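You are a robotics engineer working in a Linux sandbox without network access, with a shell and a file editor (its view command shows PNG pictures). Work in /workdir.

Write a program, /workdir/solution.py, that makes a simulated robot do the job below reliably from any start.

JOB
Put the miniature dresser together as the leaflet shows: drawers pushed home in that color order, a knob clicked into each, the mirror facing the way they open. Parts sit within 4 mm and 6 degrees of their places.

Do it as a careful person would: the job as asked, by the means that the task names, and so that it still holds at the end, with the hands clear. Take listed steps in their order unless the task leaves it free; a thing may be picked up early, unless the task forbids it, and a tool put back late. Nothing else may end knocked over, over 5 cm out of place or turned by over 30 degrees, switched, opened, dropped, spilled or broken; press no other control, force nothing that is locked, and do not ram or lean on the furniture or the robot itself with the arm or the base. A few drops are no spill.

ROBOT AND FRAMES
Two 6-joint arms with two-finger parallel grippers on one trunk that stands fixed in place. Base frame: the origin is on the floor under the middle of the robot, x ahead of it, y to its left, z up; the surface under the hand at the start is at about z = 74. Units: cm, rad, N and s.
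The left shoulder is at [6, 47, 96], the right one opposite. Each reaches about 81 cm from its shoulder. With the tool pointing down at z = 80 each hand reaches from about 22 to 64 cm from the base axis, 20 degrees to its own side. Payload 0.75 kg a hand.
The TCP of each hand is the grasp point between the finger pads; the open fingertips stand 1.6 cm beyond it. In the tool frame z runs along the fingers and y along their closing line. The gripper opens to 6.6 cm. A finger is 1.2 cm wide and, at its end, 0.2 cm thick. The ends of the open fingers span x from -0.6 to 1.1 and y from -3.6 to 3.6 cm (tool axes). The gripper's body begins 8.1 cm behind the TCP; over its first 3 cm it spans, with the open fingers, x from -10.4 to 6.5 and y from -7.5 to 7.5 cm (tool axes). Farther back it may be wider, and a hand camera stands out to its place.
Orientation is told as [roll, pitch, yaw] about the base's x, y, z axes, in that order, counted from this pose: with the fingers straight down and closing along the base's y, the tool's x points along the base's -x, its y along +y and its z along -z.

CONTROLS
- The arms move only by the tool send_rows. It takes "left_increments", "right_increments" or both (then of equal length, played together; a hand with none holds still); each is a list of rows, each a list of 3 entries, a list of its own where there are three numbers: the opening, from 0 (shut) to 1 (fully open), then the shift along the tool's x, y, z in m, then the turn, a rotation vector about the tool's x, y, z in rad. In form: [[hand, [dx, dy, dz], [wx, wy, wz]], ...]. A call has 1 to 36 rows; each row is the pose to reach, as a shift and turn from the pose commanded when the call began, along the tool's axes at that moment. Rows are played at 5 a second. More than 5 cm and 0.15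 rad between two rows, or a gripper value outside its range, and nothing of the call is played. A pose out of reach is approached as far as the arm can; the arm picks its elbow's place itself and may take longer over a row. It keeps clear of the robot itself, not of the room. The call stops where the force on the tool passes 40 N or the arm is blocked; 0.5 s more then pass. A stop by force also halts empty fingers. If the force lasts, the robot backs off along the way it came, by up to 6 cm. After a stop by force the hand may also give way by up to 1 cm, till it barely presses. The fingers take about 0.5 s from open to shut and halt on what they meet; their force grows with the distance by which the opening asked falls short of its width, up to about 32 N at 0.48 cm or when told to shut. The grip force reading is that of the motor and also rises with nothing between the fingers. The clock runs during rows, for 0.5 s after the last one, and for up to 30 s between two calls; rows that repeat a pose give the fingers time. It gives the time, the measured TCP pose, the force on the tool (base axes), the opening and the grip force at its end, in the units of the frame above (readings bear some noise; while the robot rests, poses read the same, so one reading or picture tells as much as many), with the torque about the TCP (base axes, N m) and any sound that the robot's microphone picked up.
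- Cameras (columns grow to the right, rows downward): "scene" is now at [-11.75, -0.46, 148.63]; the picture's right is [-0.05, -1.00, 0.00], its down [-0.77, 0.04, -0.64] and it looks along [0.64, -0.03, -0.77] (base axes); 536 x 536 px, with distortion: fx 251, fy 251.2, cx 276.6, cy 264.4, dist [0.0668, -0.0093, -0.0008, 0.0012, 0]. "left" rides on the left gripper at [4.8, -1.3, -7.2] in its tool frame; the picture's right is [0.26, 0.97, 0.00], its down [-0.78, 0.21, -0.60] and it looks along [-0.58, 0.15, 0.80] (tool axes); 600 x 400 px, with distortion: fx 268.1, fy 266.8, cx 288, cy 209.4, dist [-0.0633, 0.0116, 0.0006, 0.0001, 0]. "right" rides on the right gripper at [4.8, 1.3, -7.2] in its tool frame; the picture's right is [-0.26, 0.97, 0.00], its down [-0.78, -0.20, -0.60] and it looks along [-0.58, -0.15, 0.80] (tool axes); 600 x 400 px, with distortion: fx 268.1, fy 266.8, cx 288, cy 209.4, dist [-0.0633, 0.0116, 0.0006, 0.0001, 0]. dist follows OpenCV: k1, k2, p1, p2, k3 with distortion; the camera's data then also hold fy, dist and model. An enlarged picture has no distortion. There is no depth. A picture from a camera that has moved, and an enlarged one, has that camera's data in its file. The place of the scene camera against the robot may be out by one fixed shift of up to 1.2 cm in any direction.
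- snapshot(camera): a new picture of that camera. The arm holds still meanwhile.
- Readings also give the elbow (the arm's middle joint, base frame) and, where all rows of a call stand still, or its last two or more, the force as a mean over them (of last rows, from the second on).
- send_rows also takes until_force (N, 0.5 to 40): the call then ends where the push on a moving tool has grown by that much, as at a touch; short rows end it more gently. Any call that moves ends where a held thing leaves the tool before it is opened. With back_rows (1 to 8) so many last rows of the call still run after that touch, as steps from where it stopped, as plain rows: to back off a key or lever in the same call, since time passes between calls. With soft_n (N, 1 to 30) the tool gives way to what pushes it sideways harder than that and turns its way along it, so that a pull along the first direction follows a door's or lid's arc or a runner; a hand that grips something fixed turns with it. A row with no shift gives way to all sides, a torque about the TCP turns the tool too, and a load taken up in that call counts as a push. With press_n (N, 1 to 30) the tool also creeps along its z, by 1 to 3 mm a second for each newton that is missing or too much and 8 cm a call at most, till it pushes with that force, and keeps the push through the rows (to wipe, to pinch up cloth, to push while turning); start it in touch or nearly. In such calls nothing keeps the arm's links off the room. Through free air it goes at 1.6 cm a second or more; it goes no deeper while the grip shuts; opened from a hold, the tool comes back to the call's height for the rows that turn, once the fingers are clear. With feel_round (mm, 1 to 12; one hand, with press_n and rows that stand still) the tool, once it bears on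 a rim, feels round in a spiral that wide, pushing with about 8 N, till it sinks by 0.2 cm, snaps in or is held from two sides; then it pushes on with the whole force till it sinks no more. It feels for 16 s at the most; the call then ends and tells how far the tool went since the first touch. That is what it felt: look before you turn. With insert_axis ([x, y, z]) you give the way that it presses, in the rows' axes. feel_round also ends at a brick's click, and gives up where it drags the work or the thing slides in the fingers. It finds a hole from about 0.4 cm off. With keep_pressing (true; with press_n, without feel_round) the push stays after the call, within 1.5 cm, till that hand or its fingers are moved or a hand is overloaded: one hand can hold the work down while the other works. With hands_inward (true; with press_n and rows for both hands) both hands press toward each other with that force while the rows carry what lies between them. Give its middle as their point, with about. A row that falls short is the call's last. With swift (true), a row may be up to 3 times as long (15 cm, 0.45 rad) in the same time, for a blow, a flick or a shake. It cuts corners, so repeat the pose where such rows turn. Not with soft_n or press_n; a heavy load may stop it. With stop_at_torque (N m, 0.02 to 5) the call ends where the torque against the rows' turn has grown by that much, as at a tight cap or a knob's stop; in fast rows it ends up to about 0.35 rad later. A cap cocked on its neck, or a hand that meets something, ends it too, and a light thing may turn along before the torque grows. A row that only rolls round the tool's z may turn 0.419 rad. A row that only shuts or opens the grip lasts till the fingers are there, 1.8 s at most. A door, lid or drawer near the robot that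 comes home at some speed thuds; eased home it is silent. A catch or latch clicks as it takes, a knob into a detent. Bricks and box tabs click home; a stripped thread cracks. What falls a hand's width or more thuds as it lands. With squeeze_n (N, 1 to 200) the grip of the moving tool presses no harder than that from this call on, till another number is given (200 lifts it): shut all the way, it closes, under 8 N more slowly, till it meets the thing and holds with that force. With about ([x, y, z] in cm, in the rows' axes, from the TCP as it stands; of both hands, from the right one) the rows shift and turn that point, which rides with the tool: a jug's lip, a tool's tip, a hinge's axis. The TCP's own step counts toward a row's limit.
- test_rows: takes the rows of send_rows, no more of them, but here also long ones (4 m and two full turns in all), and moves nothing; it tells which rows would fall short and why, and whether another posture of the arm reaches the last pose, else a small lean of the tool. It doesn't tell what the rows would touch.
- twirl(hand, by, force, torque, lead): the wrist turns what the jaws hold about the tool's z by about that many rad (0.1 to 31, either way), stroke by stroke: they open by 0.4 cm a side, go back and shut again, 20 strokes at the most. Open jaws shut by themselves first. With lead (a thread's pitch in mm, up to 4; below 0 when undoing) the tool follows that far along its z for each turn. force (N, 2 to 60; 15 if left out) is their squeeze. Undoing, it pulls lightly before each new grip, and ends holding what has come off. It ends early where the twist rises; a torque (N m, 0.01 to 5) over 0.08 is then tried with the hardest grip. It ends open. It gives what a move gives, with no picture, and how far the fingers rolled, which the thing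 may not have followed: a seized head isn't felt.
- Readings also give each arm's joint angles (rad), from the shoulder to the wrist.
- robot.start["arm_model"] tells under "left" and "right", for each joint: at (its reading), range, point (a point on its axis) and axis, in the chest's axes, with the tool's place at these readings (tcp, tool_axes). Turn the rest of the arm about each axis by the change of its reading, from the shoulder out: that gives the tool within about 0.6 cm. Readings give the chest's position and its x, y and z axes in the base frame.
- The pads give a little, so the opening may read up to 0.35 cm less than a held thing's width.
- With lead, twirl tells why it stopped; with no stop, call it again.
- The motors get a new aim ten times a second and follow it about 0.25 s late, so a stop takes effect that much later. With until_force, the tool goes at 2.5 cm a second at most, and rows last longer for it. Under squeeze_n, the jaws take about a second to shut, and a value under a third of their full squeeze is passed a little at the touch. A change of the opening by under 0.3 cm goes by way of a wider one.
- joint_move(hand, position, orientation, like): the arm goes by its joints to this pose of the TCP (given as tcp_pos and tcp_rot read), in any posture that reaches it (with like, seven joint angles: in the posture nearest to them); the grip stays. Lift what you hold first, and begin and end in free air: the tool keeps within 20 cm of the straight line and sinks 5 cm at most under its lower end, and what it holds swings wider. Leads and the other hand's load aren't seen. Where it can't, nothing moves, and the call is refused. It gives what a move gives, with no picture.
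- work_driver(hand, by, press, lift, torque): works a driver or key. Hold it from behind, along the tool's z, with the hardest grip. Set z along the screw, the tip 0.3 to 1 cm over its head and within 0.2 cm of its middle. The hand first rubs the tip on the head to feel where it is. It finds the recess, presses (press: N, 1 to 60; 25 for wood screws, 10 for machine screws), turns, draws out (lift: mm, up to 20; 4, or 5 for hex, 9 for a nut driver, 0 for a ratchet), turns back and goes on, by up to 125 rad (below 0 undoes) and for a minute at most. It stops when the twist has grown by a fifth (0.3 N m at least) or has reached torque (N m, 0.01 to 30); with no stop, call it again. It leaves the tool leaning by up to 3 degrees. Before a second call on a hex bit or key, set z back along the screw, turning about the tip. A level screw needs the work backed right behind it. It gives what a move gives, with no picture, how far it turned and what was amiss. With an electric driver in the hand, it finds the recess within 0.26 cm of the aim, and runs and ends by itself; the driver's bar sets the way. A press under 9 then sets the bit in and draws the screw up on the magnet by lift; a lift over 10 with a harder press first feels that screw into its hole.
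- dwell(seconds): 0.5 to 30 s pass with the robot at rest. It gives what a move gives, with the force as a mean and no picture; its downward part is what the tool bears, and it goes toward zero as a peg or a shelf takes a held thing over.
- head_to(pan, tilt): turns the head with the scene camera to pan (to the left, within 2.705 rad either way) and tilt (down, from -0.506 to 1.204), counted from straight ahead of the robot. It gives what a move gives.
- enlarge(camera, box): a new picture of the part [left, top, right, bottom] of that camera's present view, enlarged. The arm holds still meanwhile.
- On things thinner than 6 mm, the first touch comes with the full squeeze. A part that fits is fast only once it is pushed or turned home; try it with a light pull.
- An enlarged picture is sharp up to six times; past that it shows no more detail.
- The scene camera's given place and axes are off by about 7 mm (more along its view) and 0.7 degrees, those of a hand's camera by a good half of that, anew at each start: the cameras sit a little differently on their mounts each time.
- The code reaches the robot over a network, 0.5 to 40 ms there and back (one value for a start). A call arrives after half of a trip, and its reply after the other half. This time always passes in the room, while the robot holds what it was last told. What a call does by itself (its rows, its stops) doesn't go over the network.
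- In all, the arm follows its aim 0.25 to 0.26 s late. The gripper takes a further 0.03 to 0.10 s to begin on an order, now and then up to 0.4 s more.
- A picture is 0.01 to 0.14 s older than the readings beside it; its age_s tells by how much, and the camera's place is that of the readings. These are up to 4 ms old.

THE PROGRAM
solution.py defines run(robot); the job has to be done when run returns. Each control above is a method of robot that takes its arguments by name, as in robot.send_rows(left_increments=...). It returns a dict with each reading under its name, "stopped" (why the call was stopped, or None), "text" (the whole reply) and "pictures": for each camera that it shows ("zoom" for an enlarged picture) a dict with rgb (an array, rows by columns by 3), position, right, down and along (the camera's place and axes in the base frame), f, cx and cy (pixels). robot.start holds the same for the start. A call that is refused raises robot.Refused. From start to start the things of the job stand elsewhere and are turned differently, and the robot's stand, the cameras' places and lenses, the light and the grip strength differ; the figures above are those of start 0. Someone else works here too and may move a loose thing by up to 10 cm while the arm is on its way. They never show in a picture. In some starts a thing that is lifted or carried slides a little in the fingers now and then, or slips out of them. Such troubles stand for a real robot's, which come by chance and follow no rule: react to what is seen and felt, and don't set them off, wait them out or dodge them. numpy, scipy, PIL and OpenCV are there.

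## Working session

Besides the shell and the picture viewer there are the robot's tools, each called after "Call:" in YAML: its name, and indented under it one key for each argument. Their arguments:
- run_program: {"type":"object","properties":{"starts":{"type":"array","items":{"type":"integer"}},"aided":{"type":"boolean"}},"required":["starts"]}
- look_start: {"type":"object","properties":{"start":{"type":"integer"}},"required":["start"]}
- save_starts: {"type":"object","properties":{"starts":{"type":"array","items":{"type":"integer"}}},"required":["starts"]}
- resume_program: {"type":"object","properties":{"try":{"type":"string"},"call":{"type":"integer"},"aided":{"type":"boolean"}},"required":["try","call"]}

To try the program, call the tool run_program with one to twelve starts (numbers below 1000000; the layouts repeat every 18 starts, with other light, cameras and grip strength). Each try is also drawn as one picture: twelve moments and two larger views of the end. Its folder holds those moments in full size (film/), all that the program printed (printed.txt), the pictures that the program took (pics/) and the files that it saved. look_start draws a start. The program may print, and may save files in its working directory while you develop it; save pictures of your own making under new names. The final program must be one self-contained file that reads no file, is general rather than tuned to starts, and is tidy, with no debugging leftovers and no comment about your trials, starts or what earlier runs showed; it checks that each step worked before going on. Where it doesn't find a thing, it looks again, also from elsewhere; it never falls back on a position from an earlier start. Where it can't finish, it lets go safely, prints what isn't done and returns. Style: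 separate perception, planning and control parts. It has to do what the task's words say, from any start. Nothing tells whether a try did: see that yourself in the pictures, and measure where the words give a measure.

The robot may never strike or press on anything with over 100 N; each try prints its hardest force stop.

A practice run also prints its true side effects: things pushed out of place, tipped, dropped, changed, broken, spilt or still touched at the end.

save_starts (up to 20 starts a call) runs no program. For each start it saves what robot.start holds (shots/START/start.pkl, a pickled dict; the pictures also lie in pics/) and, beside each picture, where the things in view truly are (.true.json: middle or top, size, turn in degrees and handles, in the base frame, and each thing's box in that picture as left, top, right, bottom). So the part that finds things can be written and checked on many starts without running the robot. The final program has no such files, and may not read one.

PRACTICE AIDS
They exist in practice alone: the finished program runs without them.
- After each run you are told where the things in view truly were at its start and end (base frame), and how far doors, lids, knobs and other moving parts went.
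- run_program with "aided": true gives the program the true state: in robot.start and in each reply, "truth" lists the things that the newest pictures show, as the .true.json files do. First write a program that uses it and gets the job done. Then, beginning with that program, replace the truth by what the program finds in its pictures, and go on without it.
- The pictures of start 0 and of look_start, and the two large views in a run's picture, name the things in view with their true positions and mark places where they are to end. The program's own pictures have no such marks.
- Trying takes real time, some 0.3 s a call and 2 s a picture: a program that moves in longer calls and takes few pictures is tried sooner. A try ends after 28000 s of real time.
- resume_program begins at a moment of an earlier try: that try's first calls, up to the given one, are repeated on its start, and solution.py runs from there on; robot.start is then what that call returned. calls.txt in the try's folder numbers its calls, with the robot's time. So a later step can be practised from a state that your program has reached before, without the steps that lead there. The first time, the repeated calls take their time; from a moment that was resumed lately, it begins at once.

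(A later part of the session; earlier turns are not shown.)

```bash
cd /workdir; ls; wc -l src/*.py
```

```text
dev
pics
runs
shots
solution.py
src
start0
v
  177 src/a_geometry.py
  191 src/b_shapes.py
  421 src/c_vision.py
  322 src/d_finding.py
  311 src/e_planning.py
  355 src/f_control.py
 1777 total
```

```bash
cd /workdir; cat src/a_geometry.py src/b_shapes.py
```

```text
import itertools
import math

import cv2
import numpy as np
from scipy.spatial import ConvexHull
from scipy.spatial.transform import Rotation

# ======================================================================================
# Geometry (centimetres and radians; poses are 4 x 4 matrices in the base frame)
# ======================================================================================

X, Y, Z = np.eye(3)
TABLE = 74.0


def unit(v):
    v = np.asarray(v, float)
    return v / (np.linalg.norm(v, axis=-1, keepdims=True) + 1e-12)


def norm(v):
    return float(np.linalg.norm(v))


def skew(v):
    return np.array([[0, -v[2], v[1]], [v[2], 0, -v[0]], [-v[1], v[0], 0]], float)


def turn(vector):
    """Rotation matrix of a rotation vector."""
    angle = norm(vector)
    if angle < 1e-12:
        return np.eye(3)
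    k = skew(np.asarray(vector) / angle)
    return np.eye(3) + math.sin(angle) * k + (1 - math.cos(angle)) * k @ k


def turn_vector(matrix):
    return cv2.Rodrigues(np.ascontiguousarray(matrix[:3, :3], float))[0].ravel()


def pose(rotation=None, position=(0, 0, 0)):
    matrix = np.eye(4)
    if rotation is not None:
        matrix[:3, :3] = rotation
    matrix[:3, 3] = position
    return matrix


def shift(x=0.0, y=0.0, z=0.0):
    return pose(None, (x, y, z))


def spin(axis, angle):
    return pose(turn(np.asarray(axis) * angle))


def inverse(matrix):
    return pose(matrix[:3, :3].T, -matrix[:3, :3].T @ matrix[:3, 3])


def apply(matrix, points):
    return np.asarray(points) @ matrix[:3, :3].T + matrix[:3, 3]


def frame(z_axis, x_hint, position=(0, 0, 0)):
    """Pose with this z axis and an x axis as near to the hint as can be."""
    z_axis = unit(z_axis)
    x_axis = unit(np.asarray(x_hint, float) - z_axis * np.dot(x_hint, z_axis))
    return pose(np.c_[x_axis, np.cross(z_axis, x_axis), z_axis], position)


def moved(matrix, step):
    """The pose shifted by step[:3] and turned about its own origin by step[3:] (base axes)."""
    return pose(turn(step[3:]) @ matrix[:3, :3], matrix[:3, 3] + step[:3])


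def difference(target, source):
    """The step for which moved(source, step) is the target."""
    return np.r_[target[:3, 3] - source[:3, 3], turn_vector(target[:3, :3] @ source[:3, :3].T)]


def gap(a, b):
    """Distance and angle between two poses."""
    step = difference(a, b)
    return norm(step[:3]), norm(step[3:])


def line(start, end, step=1.5, turn_step=0.1):
    """Poses along the straight way from start (left out) to end."""
    delta = difference(end, start)
    count = max(1, math.ceil(max(norm(delta[:3]) / step, norm(delta[3:]) / turn_step)))
    return [moved(start, delta * k / count) for k in range(1, count + 1)]


def heading(vector):
    return math.atan2(vector[1], vector[0])


def wrap(angle):
    return (angle + np.pi) % (2 * np.pi) - np.pi


# ======================================================================================
# Arm kinematics
# ======================================================================================

UPPER_ARM, ELBOW_OFFSET, FOREARM, HAND = math.hypot(6, 30), math.atan2(6, 30), 30.0, 20.0
FLANGE = np.array([[0, 0, 1], [0, 1, 0], [-1, 0, 0]], float)
TOOL_DOWN = np.diag([-1.0, 1.0, -1.0])
JOINT_LOW = np.array([-2.9, -1.7, ELBOW_OFFSET + 0.2, -2.95, 0.2, -2.95])
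JOINT_HIGH = np.array([2.9, 1.15, 2.95, 2.95, 2.1, 2.95])


def axis_turns(axis, angles):
    """Rotation matrices about a base axis (0, 1 or 2) for an array of angles."""
    cos, sin = np.cos(angles), np.sin(angles)
    i, j = (axis + 1) % 3, (axis + 2) % 3
    out = np.zeros(np.shape(angles) + (3, 3))
    out[..., axis, axis] = 1
    out[..., i, i], out[..., j, j], out[..., i, j], out[..., j, i] = cos, cos, -sin, sin
    return out


class Kinematics:
    """Closed-form kinematics of one arm. All methods take single postures or arrays of them."""

    def __init__(self, side, chest):
        self.side = side
        self.sign = 1.0 if side == "right" else -1.0
        self.shoulder = np.asarray(chest, float) + (6.0, -47.0 * self.sign, 0.0)

    def from_reading(self, angles):
        s = self.sign
        return np.asarray(angles, float)[[0, 1, 3, 4, 5, 6]] * (s, 1, 1, s, 1, s)

    def to_reading(self, q):
        s = self.sign
        return np.insert(q * (s, 1, 1, s, 1, s), 2, 0.0)

    def links(self, q):
        """Elbow point, wrist point, tool pose and the six joint axes."""
        q = np.asarray(q, float)
        waist = axis_turns(2, q[..., 0])
        elbow = self.shoulder + waist @ axis_turns(1, q[..., 1]) @ (6.0, 0.0, 30.0)
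        forearm = waist @ axis_turns(1, q[..., 1] + q[..., 2] - np.pi / 2)
        wrist = elbow + FOREARM * forearm[..., 0]
        rolled = forearm @ axis_turns(0, q[..., 3])
        hand = rolled @ axis_turns(1, q[..., 4]) @ axis_turns(0, q[..., 5])
        tool = np.zeros(q.shape[:-1] + (4, 4))
        tool[..., :3, :3], tool[..., :3, 3], tool[..., 3, 3] = hand @ FLANGE, wrist + HAND * hand[..., 0], 1
        axes = np.stack([waist[..., 2], waist[..., 1], waist[..., 1], forearm[..., 0], rolled[..., 1], hand[..., 0]], -2)
        return elbow, wrist, tool, axes

    def tool(self, q):
        return self.links(q)[2]

    def jacobian(self, q):
        elbow, wrist, tool, axes = self.links(q)
        pivots = np.array([self.shoulder, self.shoulder, elbow, wrist, wrist, wrist])
        return np.c_[np.cross(axes, tool[:3, 3] - pivots), axes].T

    def solve(self, tool):
        """Joint angles for tool poses (elbow up, wrist bent forward) and whether they are within reach."""
        tool = np.asarray(tool, float)
        wrist = tool[..., :3, 3] - HAND * tool[..., :3, 2] - self.shoulder
        out, up = np.hypot(wrist[..., 0], wrist[..., 1]), wrist[..., 2]
        cos = (out ** 2 + up ** 2 - UPPER_ARM ** 2 - FOREARM ** 2) / (2 * UPPER_ARM * FOREARM)
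        bend = np.arccos(np.clip(cos, -1, 1))
        lean = np.arctan2(out, up) - np.arctan2(FOREARM * np.sin(bend), UPPER_ARM + FOREARM * np.cos(bend))
        waist = np.arctan2(wrist[..., 1], wrist[..., 0])
        forearm = axis_turns(2, waist) @ axis_turns(1, lean + bend - np.pi / 2)
        m = np.swapaxes(forearm, -1, -2) @ tool[..., :3, :3] @ FLANGE.T
        q = np.stack([waist, lean - ELBOW_OFFSET, bend + ELBOW_OFFSET, np.arctan2(m[..., 1, 0], -m[..., 2, 0]),
                      np.arccos(np.clip(m[..., 0, 0], -1, 1)), np.arctan2(m[..., 0, 1], m[..., 0, 2])], -1)
        return q, ((q > JOINT_LOW) & (q < JOINT_HIGH)).all(-1)


# ======================================================================================
# Shapes of the parts
# ======================================================================================

UNKNOWN, BENCH, MAHOGANY, OAK, COPPER, CREAM, GREEN, TEAL, BLUE, ROBOT, HOLE, GLASS, BRASS = range(13)


class Piece:
    """A convex solid swept between two outlines, with its face planes and its edges."""

    def __init__(self, lower, upper, material, round_sides=False, rims=(True, True)):
        lower, upper = np.asarray(lower, float), np.asarray(upper, float)
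        self.material, self.points = material, np.vstack([lower, upper])
        self.centre = self.points.mean(0)
        self.radius = np.linalg.norm(self.points - self.centre, axis=1).max()
        after, above = np.roll(lower, -1, 0), np.roll(upper, -1, 0)
        cap = np.cross(lower - lower.mean(0), after - lower.mean(0)).sum(0)
        normals = unit(np.vstack([np.cross(above - lower, upper - after), cap, cap]))
        anchors = np.vstack([(lower + after + upper + above) / 4, lower.mean(0), upper.mean(0)])
        normals *= np.sign(((anchors - self.centre) * normals).sum(1))[:, None]
        self.normals, self.offsets = normals, (normals * anchors).sum(1)
        sides, count = normals[:-2], len(lower)
        before = np.roll(sides, 1, 0)
        smooth = (sides * before).sum(1) > (0.0 if round_sides else 0.85)
        edges = [(lower, upper, sides, before, smooth)]
        for ring, following, normal, sharp in ((lower, after, normals[-2], rims[0]), (upper, above, normals[-1], rims[1])):
            if sharp:
                edges.append((ring, following, sides, np.tile(normal, (count, 1)), np.zeros(count, bool)))
        self.edges = [np.concatenate(column) for column in zip(*edges)]


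def prism(outline, axis, low, high, material, **options):
    """An outline in the two other axes (in rising order), drawn out along an axis."""
    outline = np.asarray(outline, float)
    return Piece(np.insert(outline, axis, low, 1), np.insert(outline, axis, high, 1), material, **options)


def block(xs, ys, zs, material):
    return prism([(xs[0], ys[0]), (xs[1], ys[0]), (xs[1], ys[1]), (xs[0], ys[1])], 2, zs[0], zs[1], material)


def ellipse(a, b, centre=(0, 0), count=16):
    angles = (np.arange(count) + 0.5) * 2 * np.pi / count
    return np.c_[np.cos(angles) * a, np.sin(angles) * b] + centre


def rounded(half_x, half_y, radius, centre=(0, 0), steps=3):
    corners = [(1, 1), (-1, 1), (-1, -1), (1, -1)]
    return np.array([(sx * (half_x - radius) + radius * math.cos(a), sy * (half_y - radius) + radius * math.sin(a))
                     for k, (sx, sy) in enumerate(corners)
                     for a in (k + np.arange(steps + 1) / steps) * np.pi / 2]) + centre


def lathe(profile, material, centre=(0, 0), count=16):
    """A turned solid about a vertical axis; the profile lists (height, radius)."""
    rings = [np.insert(ellipse(r, r, centre, count), 2, z, 1) for z, r in profile]
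    return [Piece(rings[k], rings[k + 1], material, round_sides=True)
            for k in range(len(rings) - 1) if profile[k + 1][0] > profile[k][0]]


def mark(outline, axis, level, outward, material=HOLE):
    """A hole or an inlay, drawn as a film on a face."""
    return prism(outline, axis, level - 0.01 * outward, level + 0.004 * outward, material, round_sides=True, rims=(False, True))


def balance(points, up):
    """The direction, near the given one, that points up when these points have come to rest on a level."""
    planes, centre = ConvexHull(points).equations, (points.min(0) + points.max(0)) / 2
    for _ in range(2):
        up = -planes[(planes[:, :3] @ up / (planes[:, :3] @ centre + planes[:, 3])).argmax(), :3]
    return up


class Shape:
    """The pieces that a camera sees, and the boxes (low corner, high corner) that a hand must keep off.

    A stance is a way of resting on the bench: the shape's own direction that then points up, and the
    angle after which it looks the same again when it is turned on the spot. The usual stances come first.
    """

    def __init__(self, name, pieces, boxes=None, stances=(), usual=1, paints=None):
        self.name, self.pieces, self.usual = name, pieces, usual
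        self.paints = paints or (pieces[0].material,)
        self.points = np.vstack([piece.points for piece in pieces])
        self.low, self.high = self.points.min(0), self.points.max(0)
        self.centre, self.radius = (self.low + self.high) / 2, norm(self.high - self.low) / 2
        self.hull = self.points[ConvexHull(self.points).vertices]
        self.stances = [(balance(self.hull, np.asarray(up, float)), period) for up, period in stances]
        self.boxes = np.array([(self.low, self.high)] if boxes is None else boxes, float)
        self.edges = [np.concatenate(column) for column in zip(*(piece.edges for piece in pieces))]


# The carcass stands on its origin; x runs across it, y toward its back.
WALL_IN, WALL_OUT, FRONT, BACK, FLOOR, CROWN = 5.42, 6.3, -4.75, 4.27, 4.28, 22.58
GROOVES, GROOVE_WIDTH = (8.8, 13.5, 18.2), 0.62
BAYS = (6.4, 11.13, 15.83, 20.5)
DOWELS = [(x, y) for x in (-5.86, 5.86) for y in (-2.85, 2.85)]
DEPTH = 8.9
BOSS_Y, BOSS_TOP, PLATE = 1.15, 2.4, 0.79
PEG, TAB = 0.8, 1.2
COLOUR_ORDER = (("cream", CREAM), ("green", GREEN), ("teal", TEAL), ("blue", BLUE))


def carcass_shape():
    pieces = [prism(rounded(6.68, 5.08, 0.3, steps=1), 2, 3.56, FLOOR, MAHOGANY),
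              block((-WALL_OUT, WALL_OUT), (BACK, BACK + 0.5), (FLOOR, CROWN), OAK)]
    cuts = [FLOOR] + [z + way * GROOVE_WIDTH / 2 for z in GROOVES for way in (-1, 1)] + [CROWN]
    leg = [(0, 0.6), (0.37, 0.75), (0.79, 0.5), (2.16, 0.91), (2.88, 0.63), (3.56, 0.89)]
    for side in (-1, 1):
        pieces.append(block((side * 5.83, side * WALL_OUT), (FRONT, BACK), (FLOOR, CROWN), MAHOGANY))
        pieces += [block((side * WALL_IN, side * 5.83), (FRONT, BACK), cuts[k:k + 2], MAHOGANY) for k in (0, 2, 4, 6)]
        for y in (-4.16, 4.16):
            pieces += lathe(leg, MAHOGANY, (side * 5.6, y), 10)
    for spot in DOWELS:
        pieces += lathe([(CROWN, 0.31), (CROWN + 0.4, 0.31), (CROWN + 0.77, 0.14)], OAK, spot, 10)
    return Shape("carcass", pieces, [((-6.7, -5.1, 0), (6.7, 5.1, FLOOR)), ((-WALL_OUT, BACK, FLOOR), (WALL_OUT, BACK + 0.5, CROWN)),
                                     ((-WALL_OUT, FRONT, FLOOR), (-WALL_IN, BACK, CROWN + 0.5)),
                                     ((WALL_IN, FRONT, FLOOR), (WALL_OUT, BACK, CROWN + 0.5))],
                 stances=[(up, 360) for up in (Z, -Y, X, -X, Y)], paints=(MAHOGANY, OAK))


def drawer_shape(name, paint):
    """The origin is the middle of the front; the axes are those of the carcass."""
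    end = DEPTH - 0.15
    pieces = [block((-5.3, 5.3), (0, 0.9), (-2, 2), paint), mark(ellipse(0.33, 0.33, count=12), 1, 0, -1),
              block((-5.2, 5.2), (0.9, end), (-1.99, -1.65), OAK), block((-5.2, 5.2), (end - 0.3, end), (-1.65, 1.7), paint),
              block((-4, 4), (end, DEPTH), (-1, 1), paint)]
    pieces += [block((side * 5.2, side * 4.9), (0.9, end), (-1.65, 1.7), paint) for side in (-1, 1)]
    boxes = [((-5.3, 0, -2), (5.3, 0.9, 2)), ((-5.2, 0, -2), (5.2, DEPTH, -1.65)), ((-5.2, end - 0.3, -2), (5.2, DEPTH, 1.7)),
             ((-5.2, 0, -2), (-4.9, DEPTH, 1.7)), ((4.9, 0, -2), (5.2, DEPTH, 1.7))]
    return Shape(name, pieces, boxes, stances=[(up, 360) for up in (-Y, Z, -Z, X, -X, Y)])


def top_shape():
    pieces = [prism(rounded(7, 5.45, 0.5), 2, 0, PLATE, MAHOGANY),
              prism(rounded(3.48, 1.15, 0.45, (0, BOSS_Y)), 2, PLATE, BOSS_TOP, MAHOGANY),
              mark(rounded(1.67, 0.32, 0.3, (0, BOSS_Y)), 2, BOSS_TOP, 1)]
    pieces += [mark(ellipse(0.34, 0.34, spot, 12), 2, level, way) for spot in DOWELS for level, way in ((PLATE, 1), (0, -1))]
    return Shape("top", pieces, [((-7, -5.45, 0), (7, 5.45, PLATE)), ((-3.5, BOSS_Y - 1.15, PLATE), (3.5, BOSS_Y + 1.15, BOSS_TOP))],
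                 stances=[(Z, 360), ((0, -0.3, -1), 360), (-Z, 360)])


def mirror_shape():
    """The origin is the end of the tab; the glass faces -y."""
    centre = (0, 4.63)
    return Shape("mirror", [prism(ellipse(2.9, 3.47, centre, 32), 1, -0.355, 0.355, COPPER),
                            mark(ellipse(2.29, 2.83, centre, 32), 1, -0.355, -1, GLASS),
                            block((-2, 2), (-0.355, 0.355), (TAB, 2.0), COPPER), block((-1.5, 1.5), (-0.2, 0.2), (0, TAB), COPPER)],
                 stances=[(-Y, 360), (Y, 360)], usual=2)


def knob_shape():
    """The origin is where the peg meets the flange."""
    return Shape("knob", lathe([(-PEG, 0.17), (0.15 - PEG, 0.27), (0, 0.27)], BRASS, count=10)
                 + lathe([(0, 0.64), (0.12, 0.64), (0.12, 0.38), (0.6, 0.38), (0.6, 0.6), (0.8, 0.85), (1.45, 0.85), (1.95, 0.65)], COPPER),
                 stances=[(Z, 0), (-Z, 0), ((1, 0, -0.1), 360)], usual=3, paints=(COPPER,))


HOLDER_HOLES, HOLDER_HEIGHT = [(x, y) for x in (-2.5, 2.5) for y in (-2.5, 2.5)], 1.2
RACK_SLOTS, RACK_HEIGHT = (-8.88, -2.88, 3.12, 9.12), 1.6
SILL_BEHIND_RACK, SILL_HEIGHT = 14.6, 11.0

CARCASS, TOP, MIRROR, KNOB = carcass_shape(), top_shape(), mirror_shape(), knob_shape()
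DRAWERS = [drawer_shape(name, paint) for name, paint in COLOUR_ORDER]
SHELF = Shape("shelf", [prism(rounded(5.75, DEPTH / 2, 0.23, steps=1), 2, -0.25, 0.25, OAK)], stances=[(Z, 180)])
RACK = Shape("rack", [block((-10.47, 10.47), (-6.6, 6.6), (0, RACK_HEIGHT), OAK)], stances=[(Z, 360)])
HOLDER = Shape("holder", [block((-4.19, 4.19), (-4.19, 4.19), (0, HOLDER_HEIGHT), OAK)]
               + [mark(ellipse(0.34, 0.34, spot, 12), 2, HOLDER_HEIGHT, 1) for spot in HOLDER_HOLES], stances=[(Z, 90)])
WORKTOP = Shape("bench", [block((16, 70), (-90, 90), (-3, 0), BENCH)], [((16, -120, -10), (90, 120, 0))])
# The window sill has its origin on the bench under its lip; leaflets lean on it, left of the rack.
SILL = Shape("sill", [block((0, 16), (-100, 22), (SILL_HEIGHT - 1.2, SILL_HEIGHT), UNKNOWN)],
             [((0, -120, SILL_HEIGHT - 1.2), (30, 120, SILL_HEIGHT)), ((2, -120, 0), (30, 120, SILL_HEIGHT)),
              ((0, 11, SILL_HEIGHT), (30, 120, 20)), ((1.5, 11, 20), (30, 120, 30)), ((3.5, 11, 30), (30, 120, 41))])

# The hand, in the tool frame. A finger's sections are (z, lowest x, highest x, inner y, outer y).
FINGER_SECTIONS = np.array([(1.47, -0.13, 0.92, -0.02, 0.17), (-2.65, -1.65, 1.75, 0.3, 2.05), (-5.5, -2.65, 3.0, 0.45, 2.8), (-8.1, -2.2, 2.4, 0.5, 2.8)])
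PINCH = np.array([0.4, 0.0, 1.45])


def finger_shape(side):
    rings = [[(a, side * i, z), (b, side * i, z), (b, side * o, z), (a, side * o, z)] for z, a, b, i, o in FINGER_SECTIONS]
    return Shape("finger", [Piece(rings[k], rings[k + 1], ROBOT) for k in range(len(rings) - 1)])


FINGERS = {side: finger_shape(side) for side in (-1, 1)}
PALM = Shape("palm", [prism([(-1.8, -7.7), (1.8, -7.7), (3.2, 0), (1.8, 7.7), (-1.8, 7.7), (-3.2, 0)], 2, -11.2, -8.1, ROBOT),
                      block((-3, 3), (-3, 3), (-21, -11.2), ROBOT), block((-10.6, -3), (-2.6, 2.6), (-16, -10), ROBOT)])
LENS = Shape("lens", [block((-1.3, 1.3), (-1.3, 3.0), (-2.4, -0.3), ROBOT)])
LIMB = Shape("limb", [block((-3.5, 3.5), (-3.5, 3.5), (-3, 33), ROBOT)])
```

```bash
cd /workdir; cat src/c_vision.py
```

```text
# ======================================================================================
# Perception: fitting shapes to pictures
# ======================================================================================

class Frame:
    """A node in the tree of poses. It may carry a shape, and may be uncertain."""

    def __init__(self, local, parent=None, shape=None, name=None):
        self.local, self.parent, self.shape = np.array(local, float), parent, shape
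        self.name = name or (shape.name if shape else "")

    @property
    def world(self):
        return self.local if self.parent is None else self.parent.world @ self.local

    def put(self, world):
        self.local = world if self.parent is None else inverse(self.parent.world) @ world

    def attach(self, parent):
        world = self.world
        self.parent = parent
        self.put(world)

    def under(self, other):
        return self is other or (self.parent is not None and self.parent.under(other))

    @property
    def middle(self):
        return apply(self.world, self.shape.centre) if self.shape else self.world[:3, 3]


class Obstacles:
    """The boxes of some bodies, for measuring distances (which are cut off at FAR)."""

    FAR = 8.0

    def __init__(self, bodies):
        worlds = np.array([body.world for body in bodies for _ in body.shape.boxes]).reshape(-1, 4, 4)
        boxes = np.array([box for body in bodies for box in body.shape.boxes]).reshape(-1, 2, 3)
        self.axes, self.halves = worlds[:, :3, :3], (boxes[:, 1] - boxes[:, 0]) / 2
        self.centres = worlds[:, :3, 3] + np.einsum("bij,bj->bi", self.axes, boxes.mean(1))
        self.spans = np.einsum("bij,bj->bi", np.abs(self.axes), self.halves) + self.FAR

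    def distance(self, points):
        flat = points.reshape(-1, 3)
        nearest, low, high = np.full(len(flat), self.FAR), flat.min(0), flat.max(0)
        for k in np.flatnonzero(((self.centres + self.spans > low) & (self.centres - self.spans < high)).all(1)):
            x, y, z = np.abs(self.axes[k].T @ (flat - self.centres[k]).T) - self.halves[k][:, None]
            outside = np.sqrt(np.maximum(x, 0) ** 2 + np.maximum(y, 0) ** 2 + np.maximum(z, 0) ** 2)
            nearest = np.minimum(nearest, outside + np.minimum(np.maximum(np.maximum(x, y), z), 0))
        return nearest.reshape(points.shape[:-1])


class Freedom:
    """How far a frame may be off: standard deviations along and about given axes (cm, degrees), or a covariance."""

    def __init__(self, node, shifts=0.0, turns=0.0, axes=None, pivot=None, covariance=None):
        self.node, self.prior = node, node.local.copy()
        axes = np.eye(3) if axes is None else axes[:3, :3]
        self.basis = inverse(node.world) @ pose(axes, node.middle if pivot is None else pivot)
        if covariance is None:
            self.root = np.diag(np.r_[np.broadcast_to(shifts, 3), np.radians(np.broadcast_to(turns, 3))])
        else:
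            self.root = np.linalg.cholesky(covariance)
        self.value = np.zeros(6)

    def set(self, value):
        self.value = value
        step = self.root @ value
        self.node.local = self.prior @ self.basis @ pose(turn(step[3:]), step[:3]) @ inverse(self.basis)

    def motion(self, points):
        """How points riding on the frame move with each of the six values: (n, 6, 3)."""
        here = self.node.world @ self.basis
        axes = (here[:3, :3] @ turn(-self.root[3:] @ self.value)).T
        out = np.empty((len(points), 6, 3))
        out[:, :3] = axes
        out[:, 3:] = np.cross(axes[None], (points - here[:3, 3])[:, None])
        return self.root.T @ out


class View:
    """A picture without distortion, and the camera frame that it was taken from."""

    def __init__(self, picture, camera, palette=None):
        self.camera, self.palette = camera, palette
        self.f, self.centre = float(picture["f"]), np.array([picture["cx"], picture["cy"]], float) - 0.5
        rgb = np.asarray(picture["rgb"])
        self.size = np.array(rgb.shape[1::-1])
        if picture.get("dist") is not None:
            lens = np.array([[self.f, 0, self.centre[0]], [0, picture.get("fy", self.f), self.centre[1]], [0, 0, 1]])
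            ideal = lens.copy()
            ideal[1, 1] = self.f
            maps = cv2.initUndistortRectifyMap(lens, np.asarray(picture["dist"], float), None, ideal, rgb.shape[1::-1], cv2.CV_32FC1)
            rgb = cv2.remap(rgb, *maps, cv2.INTER_LINEAR, borderMode=cv2.BORDER_REPLICATE)
        self.image = cv2.GaussianBlur(rgb.astype(np.float32), (0, 0), 0.7)
        self.maps = {}

    def project(self, points):
        local = apply(inverse(self.camera.world), points)
        depth = np.maximum(local[..., 2], 0.5)
        return local[..., :2] / depth[..., None] * self.f + self.centre, local[..., 2]

    def rays(self, pixels):
        pixels = np.atleast_2d(pixels)
        return unit(np.c_[(pixels - self.centre) / self.f, np.ones(len(pixels))]) @ self.camera.world[:3, :3].T

    def on_level(self, pixels, height):
        eye, rays = self.camera.world[:3, 3], self.rays(pixels)
        return eye + rays * ((height - eye[2]) / np.minimum(rays[:, 2], -1e-3))[:, None]

    def inside(self, pixels, margin=3):
        return ((pixels > margin) & (pixels < self.size - 1 - margin)).all(-1)

    def sample(self, pixels):
        flat = np.asarray(pixels, np.float32).reshape(len(pixels), -1, 2)
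        out = cv2.remap(self.image, flat, None, cv2.INTER_LINEAR, borderMode=cv2.BORDER_REPLICATE)
        return out.reshape(np.shape(pixels)[:-1] + (3,))

    def small(self, stride):
        if stride not in self.maps:
            width, height = self.size // stride
            self.maps[stride] = cv2.resize(self.image[:height * stride, :width * stride], (width, height), interpolation=cv2.INTER_AREA)
        return self.maps[stride]

    def edge_map(self, stride, bearing):
        """Coarse map of the edges whose normal points along one of eight bearings."""
        if (stride, "edge", 0) not in self.maps:
            image = self.small(stride)
            level = cv2.blur(image.mean(2), (3, 3))[..., None] + 12
            layers = np.dstack([image / 1.0, unit(image + 6).astype(np.float32)])
            gain = np.dstack([1 / level] * 3 + [np.full_like(level, 2.0)] * 3)
            gx, gy = (np.dstack([cv2.Sobel(layers[..., k:k + 3], cv2.CV_32F, a, b) for k in (0, 3)]) * gain / 4 for a, b in ((1, 0), (0, 1)))
            xx, yy, xy = (gx * gx).sum(2), (gy * gy).sum(2), (gx * gy).sum(2)
            size = np.sqrt(xx + yy)
            strength = size ** 2 / (size ** 2 + 0.25 ** 2)
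            for k in range(8):
                angle = k * np.pi / 4
                aligned = ((xx - yy) * math.cos(angle) + 2 * xy * math.sin(angle)) / (xx + yy + 1e-9)
                self.maps[stride, "edge", k] = cv2.GaussianBlur(strength * np.maximum(aligned, 0) ** 2, (0, 0), 0.7)
        return self.maps[stride, "edge", bearing]

    def material_map(self, stride, material):
        if (stride, material) not in self.maps:
            self.maps[stride, material] = self.palette.likeness(self.small(stride), material).astype(np.float32)
        return self.maps[stride, material]


def cast(eye, rays, bodies):
    """First hit of each ray: distance, index of the body (-1 for none), material and surface normal."""
    count = len(rays)
    distance, owner = np.full(count, 1e4), np.full(count, -1)
    material, normal = np.zeros(count, int), np.zeros((count, 3))

    def near(start, ways, centre, radius):
        to_centre = centre - start
        along = ways @ to_centre
        return np.flatnonzero((to_centre @ to_centre - along * along < radius * radius) & (along > -radius))

    for index, body in enumerate(bodies):
        world, shape = body.world, body.shape
        chosen = near(eye, rays, apply(world, shape.centre), shape.radius)
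        if not len(chosen):
            continue
        start, ways = (eye - world[:3, 3]) @ world[:3, :3], rays[chosen] @ world[:3, :3]
        for piece in shape.pieces:
            some = near(start, ways, piece.centre, piece.radius)
            if not len(some):
                continue
            slope = ways[some] @ piece.normals.T
            crossing = (piece.offsets - piece.normals @ start) / np.where(slope == 0, 1e-12, slope)
            entries = np.where(slope < 0, crossing, -1e9)
            face, entry = entries.argmax(1), entries.max(1)
            hit = (entry < np.where(slope >= 0, crossing, 1e9).min(1)) & (entry > 0) & (entry < distance[chosen[some]])
            ids = chosen[some[hit]]
            distance[ids], owner[ids], material[ids] = entry[hit], index, piece.material
            normal[ids] = piece.normals[face[hit]] @ world[:3, :3].T
    return distance, owner, material, normal


class Outline:
    """The edges of one body that a view should show, as short strokes with the materials on their sides."""

    def __init__(self, view, body, scenery, budget=220, margin=4):
        self.view, self.body = view, body
        world, eye = body.world, view.camera.world[:3, 3]
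        start, end, normal_a, normal_b, smooth = body.shape.edges
        to_eye = apply(inverse(world), eye) - start
        front_a, front_b = (to_eye * normal_a).sum(1) > 0, (to_eye * normal_b).sum(1) > 0
        ids = np.flatnonzero(np.where(smooth, front_a != front_b, front_a | front_b))
        (a, depth_a), (b, depth_b) = view.project(apply(world, start[ids])), view.project(apply(world, end[ids]))
        length = np.minimum(np.linalg.norm(b - a, axis=1), 2000) * (np.minimum(depth_a, depth_b) > 1)
        spacing = float(np.clip(length.sum() / (3 * budget), 7, 22))
        counts = np.where(length > 1, np.ceil(length / spacing), 0).astype(int)
        edge = np.repeat(np.arange(len(ids)), counts)
        share = (np.arange(len(edge)) - np.repeat(np.cumsum(counts) - counts, counts) + 0.5) / counts[edge]
        self.edge, self.share = ids[edge], share
        self.points = start[self.edge] + share[:, None] * (end - start)[self.edge]
        self.pixels = view.project(apply(world, self.points))[0]
        self.across = unit((b - a)[edge][:, ::-1] * (1, -1))
        self.length = (length / np.maximum(counts, 1))[edge]
        self.weight = np.minimum(self.length / 8, 1)
        self.sides = np.zeros((len(edge), 2), int)
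        self.own = np.zeros((len(edge), 2), bool)
        self.keep(view.inside(self.pixels, margin))
        if len(self.edge):
            self.sort_out([body] + [other for other in scenery if other is not body], eye)

    def keep(self, mask):
        for name in ("edge", "share", "points", "pixels", "across", "length", "weight", "sides", "own"):
            setattr(self, name, getattr(self, name)[mask])

    def sort_out(self, bodies, eye):
        """Drop hidden strokes and those with the same surface on both sides."""
        count = len(self.edge)
        pixels = np.vstack([self.pixels, self.pixels - 1.5 * self.across, self.pixels + 1.5 * self.across])
        rays = self.view.rays(pixels)
        distance, owner, material, normal = (np.reshape(v, (3, count) + v.shape[1:]) for v in cast(eye, rays, bodies))
        spots = eye + rays.reshape(3, count, 3) * distance[..., None]
        reach = np.linalg.norm(apply(self.body.world, self.points) - eye, axis=1)
        step = np.abs(((spots[2] - spots[1]) * normal[1]).sum(1))
        contrast = np.select([material[1] != material[2], (normal[1] * normal[2]).sum(1) < 0.88, step > 0.2], [1.0, 0.6, 0.4], 0.0)
        self.weight, self.sides, self.own = self.weight * contrast, material[1:].T, owner[1:].T == 0
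        self.keep((distance[0] > reach - 0.06) & self.own.any(1) & (contrast > 0) & (self.sides != ROBOT).all(1)
                  if self.body.shape.pieces[0].material != ROBOT else (distance[0] > reach - 0.06) & (contrast > 0))

    def measure(self, reach):
        """Find the edges in the picture within reach (pixels) across each stroke."""
        steps = np.arange(-reach - 4, reach + 5)
        along = self.across[:, ::-1] * (1, -1) * np.minimum(self.length, 14)[:, None]
        grid = (self.pixels[:, None, None] + along[:, None, None] * np.linspace(-0.4, 0.4, 5)[None, :, None, None]
                + self.across[:, None, None] * steps[None, None, :, None])
        profile = self.view.sample(grid).mean(1)
        slope = profile[:, 2:] - profile[:, :-2]
        size = np.linalg.norm(slope, axis=2)
        left, middle, right = size[:, 2:-4], size[:, 3:-3], size[:, 4:-2]
        before, after = profile[:, 2:-6], profile[:, 6:-2]
        level = (before + after).mean(2) / 2 + 12
        tint = np.linalg.norm(unit(before + 6) - unit(after + 6), axis=2)
        contrast = middle / level + 1.5 * tint
        strength = np.where((middle >= left) & (middle > right) & (middle > 1.5), contrast / (contrast + 0.15), 0)
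        if self.view.palette is not None:
            for side, colours in enumerate((before, after)):
                likeness = self.view.palette.likeness(colours, self.sides[:, side, None], 2.5)
                floor = np.where(self.own[:, side], 0.15, 0.5)[:, None]
                strength = strength * (floor + (1 - floor) * likeness)
        best = np.argsort(-strength, axis=1)[:, :max(3, min(10, reach // 2))]
        rows = np.arange(len(best))[:, None]
        bend = np.minimum((left - 2 * middle + right)[rows, best], -1e-6)
        self.found = best - reach + np.clip(0.5 * (left - right)[rows, best] / bend, -0.5, 0.5)
        self.strength = strength[rows, best]

    def flow(self, freedoms):
        """Pixel motion of each stroke with each value of the freedoms: (n, 6 per freedom, 2)."""
        points, camera = apply(self.body.world, self.points), self.view.camera.world
        local = apply(inverse(camera), points)
        out = np.zeros((len(points), 6 * len(freedoms), 2))
        for k, freedom in enumerate(freedoms):
            sign = int(self.body.under(freedom.node)) - int(self.view.camera.under(freedom.node))
            if sign:
                motion = freedom.motion(points) @ camera[:3, :3] * sign
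                out[:, 6 * k:6 * k + 6] = (motion[..., :2] - motion[..., 2:] * (local[:, :2] / local[:, 2:])[:, None]) \
                    * (self.view.f / local[:, 2])[:, None, None]
        return out


def sweep(outlines, reach, stride, count=1):
    """The best pixel shifts, within reach, of outlines in one view: a list of (score, shift)."""
    view, span = outlines[0].view, int(reach / stride) + 1
    total, weight_sum = np.zeros((2 * span + 1, 2 * span + 1), np.float32), 0.0
    padded = {}

    def window(key, pixel):
        if key not in padded:
            layer = view.edge_map(stride, key[1]) if isinstance(key, tuple) else view.material_map(stride, key)
            padded[key] = np.pad(layer, span + 8, constant_values=0.2)
        column, row = (np.floor((pixel + 0.5) / stride).astype(int) + 8)
        return padded[key][row:row + 2 * span + 1, column:column + 2 * span + 1]

    for o in outlines:
        bearings = np.rint(np.arctan2(o.across[:, 1], o.across[:, 0]) * 8 / np.pi).astype(int) % 8
        for pixel, across, weight, sides, own, bearing in zip(o.pixels, o.across, o.weight, o.sides, o.own, bearings):
            layer = window(("edge", bearing), pixel)
            if view.palette is not None:
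                for material, mine, way in zip(sides, own, (-1, 1)):
                    offset = across * way * (1 + 0.8 * stride)
                    if mine and material != HOLE:
                        layer = layer + 0.5 * window(material, pixel + offset) / own.sum()
                        if sides[0] != sides[1]:
                            layer = layer - 0.3 * window(material, pixel - offset) / own.sum()
            total += weight * layer
            weight_sum += weight
    total /= weight_sum
    rows, columns = np.nonzero(total == cv2.dilate(total, np.ones((5, 5), np.uint8)))
    shifts = (np.c_[columns, rows] - span) * stride
    scores = total[rows, columns] - 0.06 * (shifts ** 2).sum(1) / reach ** 2
    return [(float(scores[k]), shifts[k]) for k in np.argsort(-scores)[:count]]


class Fit:
    """Moves the free frames till the outlines of the given bodies lie on the edges in the views."""

    def __init__(self, views, bodies, freedoms, scenery):
        self.views, self.bodies, self.freedoms, self.scenery = views, bodies, freedoms, scenery
        self.outlines, self.covariance = [], np.eye(6 * len(freedoms))

    @property
    def values(self):
        return np.concatenate([freedom.value for freedom in self.freedoms])

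    def set(self, values):
        for freedom, value in zip(self.freedoms, values.reshape(-1, 6)):
            freedom.set(value)

    def linearise(self, reach, redraw=True):
        if redraw:
            outlines = (Outline(view, body, self.scenery) for view in self.views for body in self.bodies)
            self.outlines = [outline for outline in outlines if len(outline.edge) > 3]
        for outline in self.outlines:
            outline.pixels = outline.view.project(apply(outline.body.world, outline.points))[0]
            outline.measure(reach)
        if not self.outlines:
            return False
        self.slopes = np.vstack([np.einsum("ndk,nk->nd", o.flow(self.freedoms), o.across) for o in self.outlines])
        self.found, self.strength, self.weight = (np.concatenate([getattr(o, name) for o in self.outlines])
                                                  for name in ("found", "strength", "weight"))
        return True

    def support(self, steps, blur):
        """How well each edge found suits its stroke after each of these steps: (steps, strokes, edges)."""
        miss = self.found - (steps @ self.slopes.T)[..., None]
        return self.strength * np.exp(-0.5 * np.minimum((miss / blur) ** 2, 50)), miss

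    def climb(self, steps, blurs):
        """Expectation and maximisation from each starting step, with ever sharper matching."""
        start = self.values
        for blur in blurs:
            support, miss = self.support(steps, blur)
            support = support ** 2
            total = support.sum(2)
            pull = (support * miss).sum(2) / (total + 1e-9)
            weight = 0.3 * self.weight * total / (total + 0.04) / blur ** 2
            information = np.einsum("hn,ni,nj->hij", weight, self.slopes, self.slopes, optimize=True) + np.eye(len(start))
            steps = steps + np.linalg.solve(information, ((weight * pull) @ self.slopes - start - steps)[..., None])[..., 0]
        scores = self.support(steps, blurs[-1])[0].max(2) @ self.weight - 0.5 * ((start + steps) ** 2).sum(1)
        best = scores.argmax()
        self.covariance, self.score = np.linalg.inv(information[best]), scores[best]
        return steps[best]

    def search(self, reach, random, tries=1500):
        """One round that tries many steps of up to about reach pixels."""
        if not self.linearise(reach):
            return
        grip = (self.slopes.T * self.weight) @ self.slopes / self.weight.sum()
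        spread = np.linalg.inv(np.eye(len(grip)) + grip * (4.0 / reach) ** 2)
        steps = random.standard_normal((tries, len(grip))) @ np.linalg.cholesky(spread).T * random.uniform(0.2, 1.3, (tries, 1))
        blur, grid = max(1.5, reach / 7), np.arange(-reach - 1, reach + 2)
        table = (self.strength[:, None] * np.exp(-0.5 * ((self.found[:, None] - grid[:, None]) / blur) ** 2)).max(2)
        table[:, [0, -1]] = 0
        cells = np.clip(np.rint(steps @ self.slopes.T).astype(int) + reach + 1, 0, len(grid) - 1)
        scores = table[np.arange(len(table)), cells] @ self.weight - 0.5 * ((self.values + steps) ** 2).sum(1)
        starts = np.vstack([0 * steps[:1], steps[np.argsort(-scores)[:9]]])
        self.set(self.values + self.climb(starts, np.geomspace(blur * 1.3, 1.1, 7)))

    def polish(self, redraw=True):
        if self.linearise(4, redraw):
            self.set(self.values + self.climb(np.zeros((1, 6 * len(self.freedoms))), (1.5, 1.2, 1.0, 0.8, 0.8)))

    def slide(self, outlines, pixel_shift):
        """Take the likeliest step that moves these outlines by so many pixels."""
        flow = np.concatenate([o.flow(self.freedoms) for o in outlines])
        grip = np.einsum("nik,njk->ij", flow, flow) / len(flow) / 4
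        pull = flow.mean(0) @ pixel_shift / 4
        self.set(self.values + np.linalg.solve(grip + np.eye(len(grip)), pull))

    def locate(self, view, reach, stride=3, count=3, reaches=(14, 7)):
        """Sweep one view for the bodies, fit from each likely place and keep the best fit."""
        outlines = [o for o in (Outline(view, body, self.scenery, 120) for body in self.bodies) if len(o.edge) > 3]
        start, best = self.values, None
        peaks = sweep(outlines, reach, stride, count) if outlines else []
        for score, pixel_shift in peaks:
            if score > 0.75 * peaks[0][0]:
                self.set(start)
                self.slide(outlines, pixel_shift)
                quality = self.run(reaches).match()[0] - 0.003 * (self.values ** 2).sum()
                if best is None or quality > best[0]:
                    best = (quality, self.values, self.outlines, self.covariance)
        if best is not None:
            self.set(best[1])
            self.outlines, self.covariance = best[2:]
        return self

    def solve(self):
        """Fit with as wide a search as the freedoms call for."""
        if self.linearise(4):
            spread = np.percentile(np.linalg.norm(self.slopes, axis=1), 75)
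            reach = int(np.clip(2.5 * spread, 5, 26))
            if spread > 12:
                self.locate(self.views[0], 3 * spread, int(np.clip(spread / 5, 3, 8)), 4, (26, 12, 6))
            else:
                self.run((reach, reach // 2) if reach > 9 else (reach,))
        return self

    def run(self, reaches=(16, 8)):
        random = np.random.default_rng(0)
        for reach in reaches:
            self.search(reach, random)
        self.polish()
        return self

    def match(self, body=None, view=None):
        """The share of the expected edges that are seen in place, and how many strokes were looked for."""
        seen = total = 0.0
        for o in self.outlines:
            if body in (None, o.body) and view in (None, o.view):
                miss = o.found - ((o.view.project(apply(o.body.world, o.points))[0] - o.pixels) * o.across).sum(1)[:, None]
                seen += (np.minimum(o.strength / 0.5, 1) * np.exp(-0.5 * (miss / 1.2) ** 2)).max(1) @ o.weight
                total += o.weight.sum()
        return seen / max(total, 1e-6), total
```

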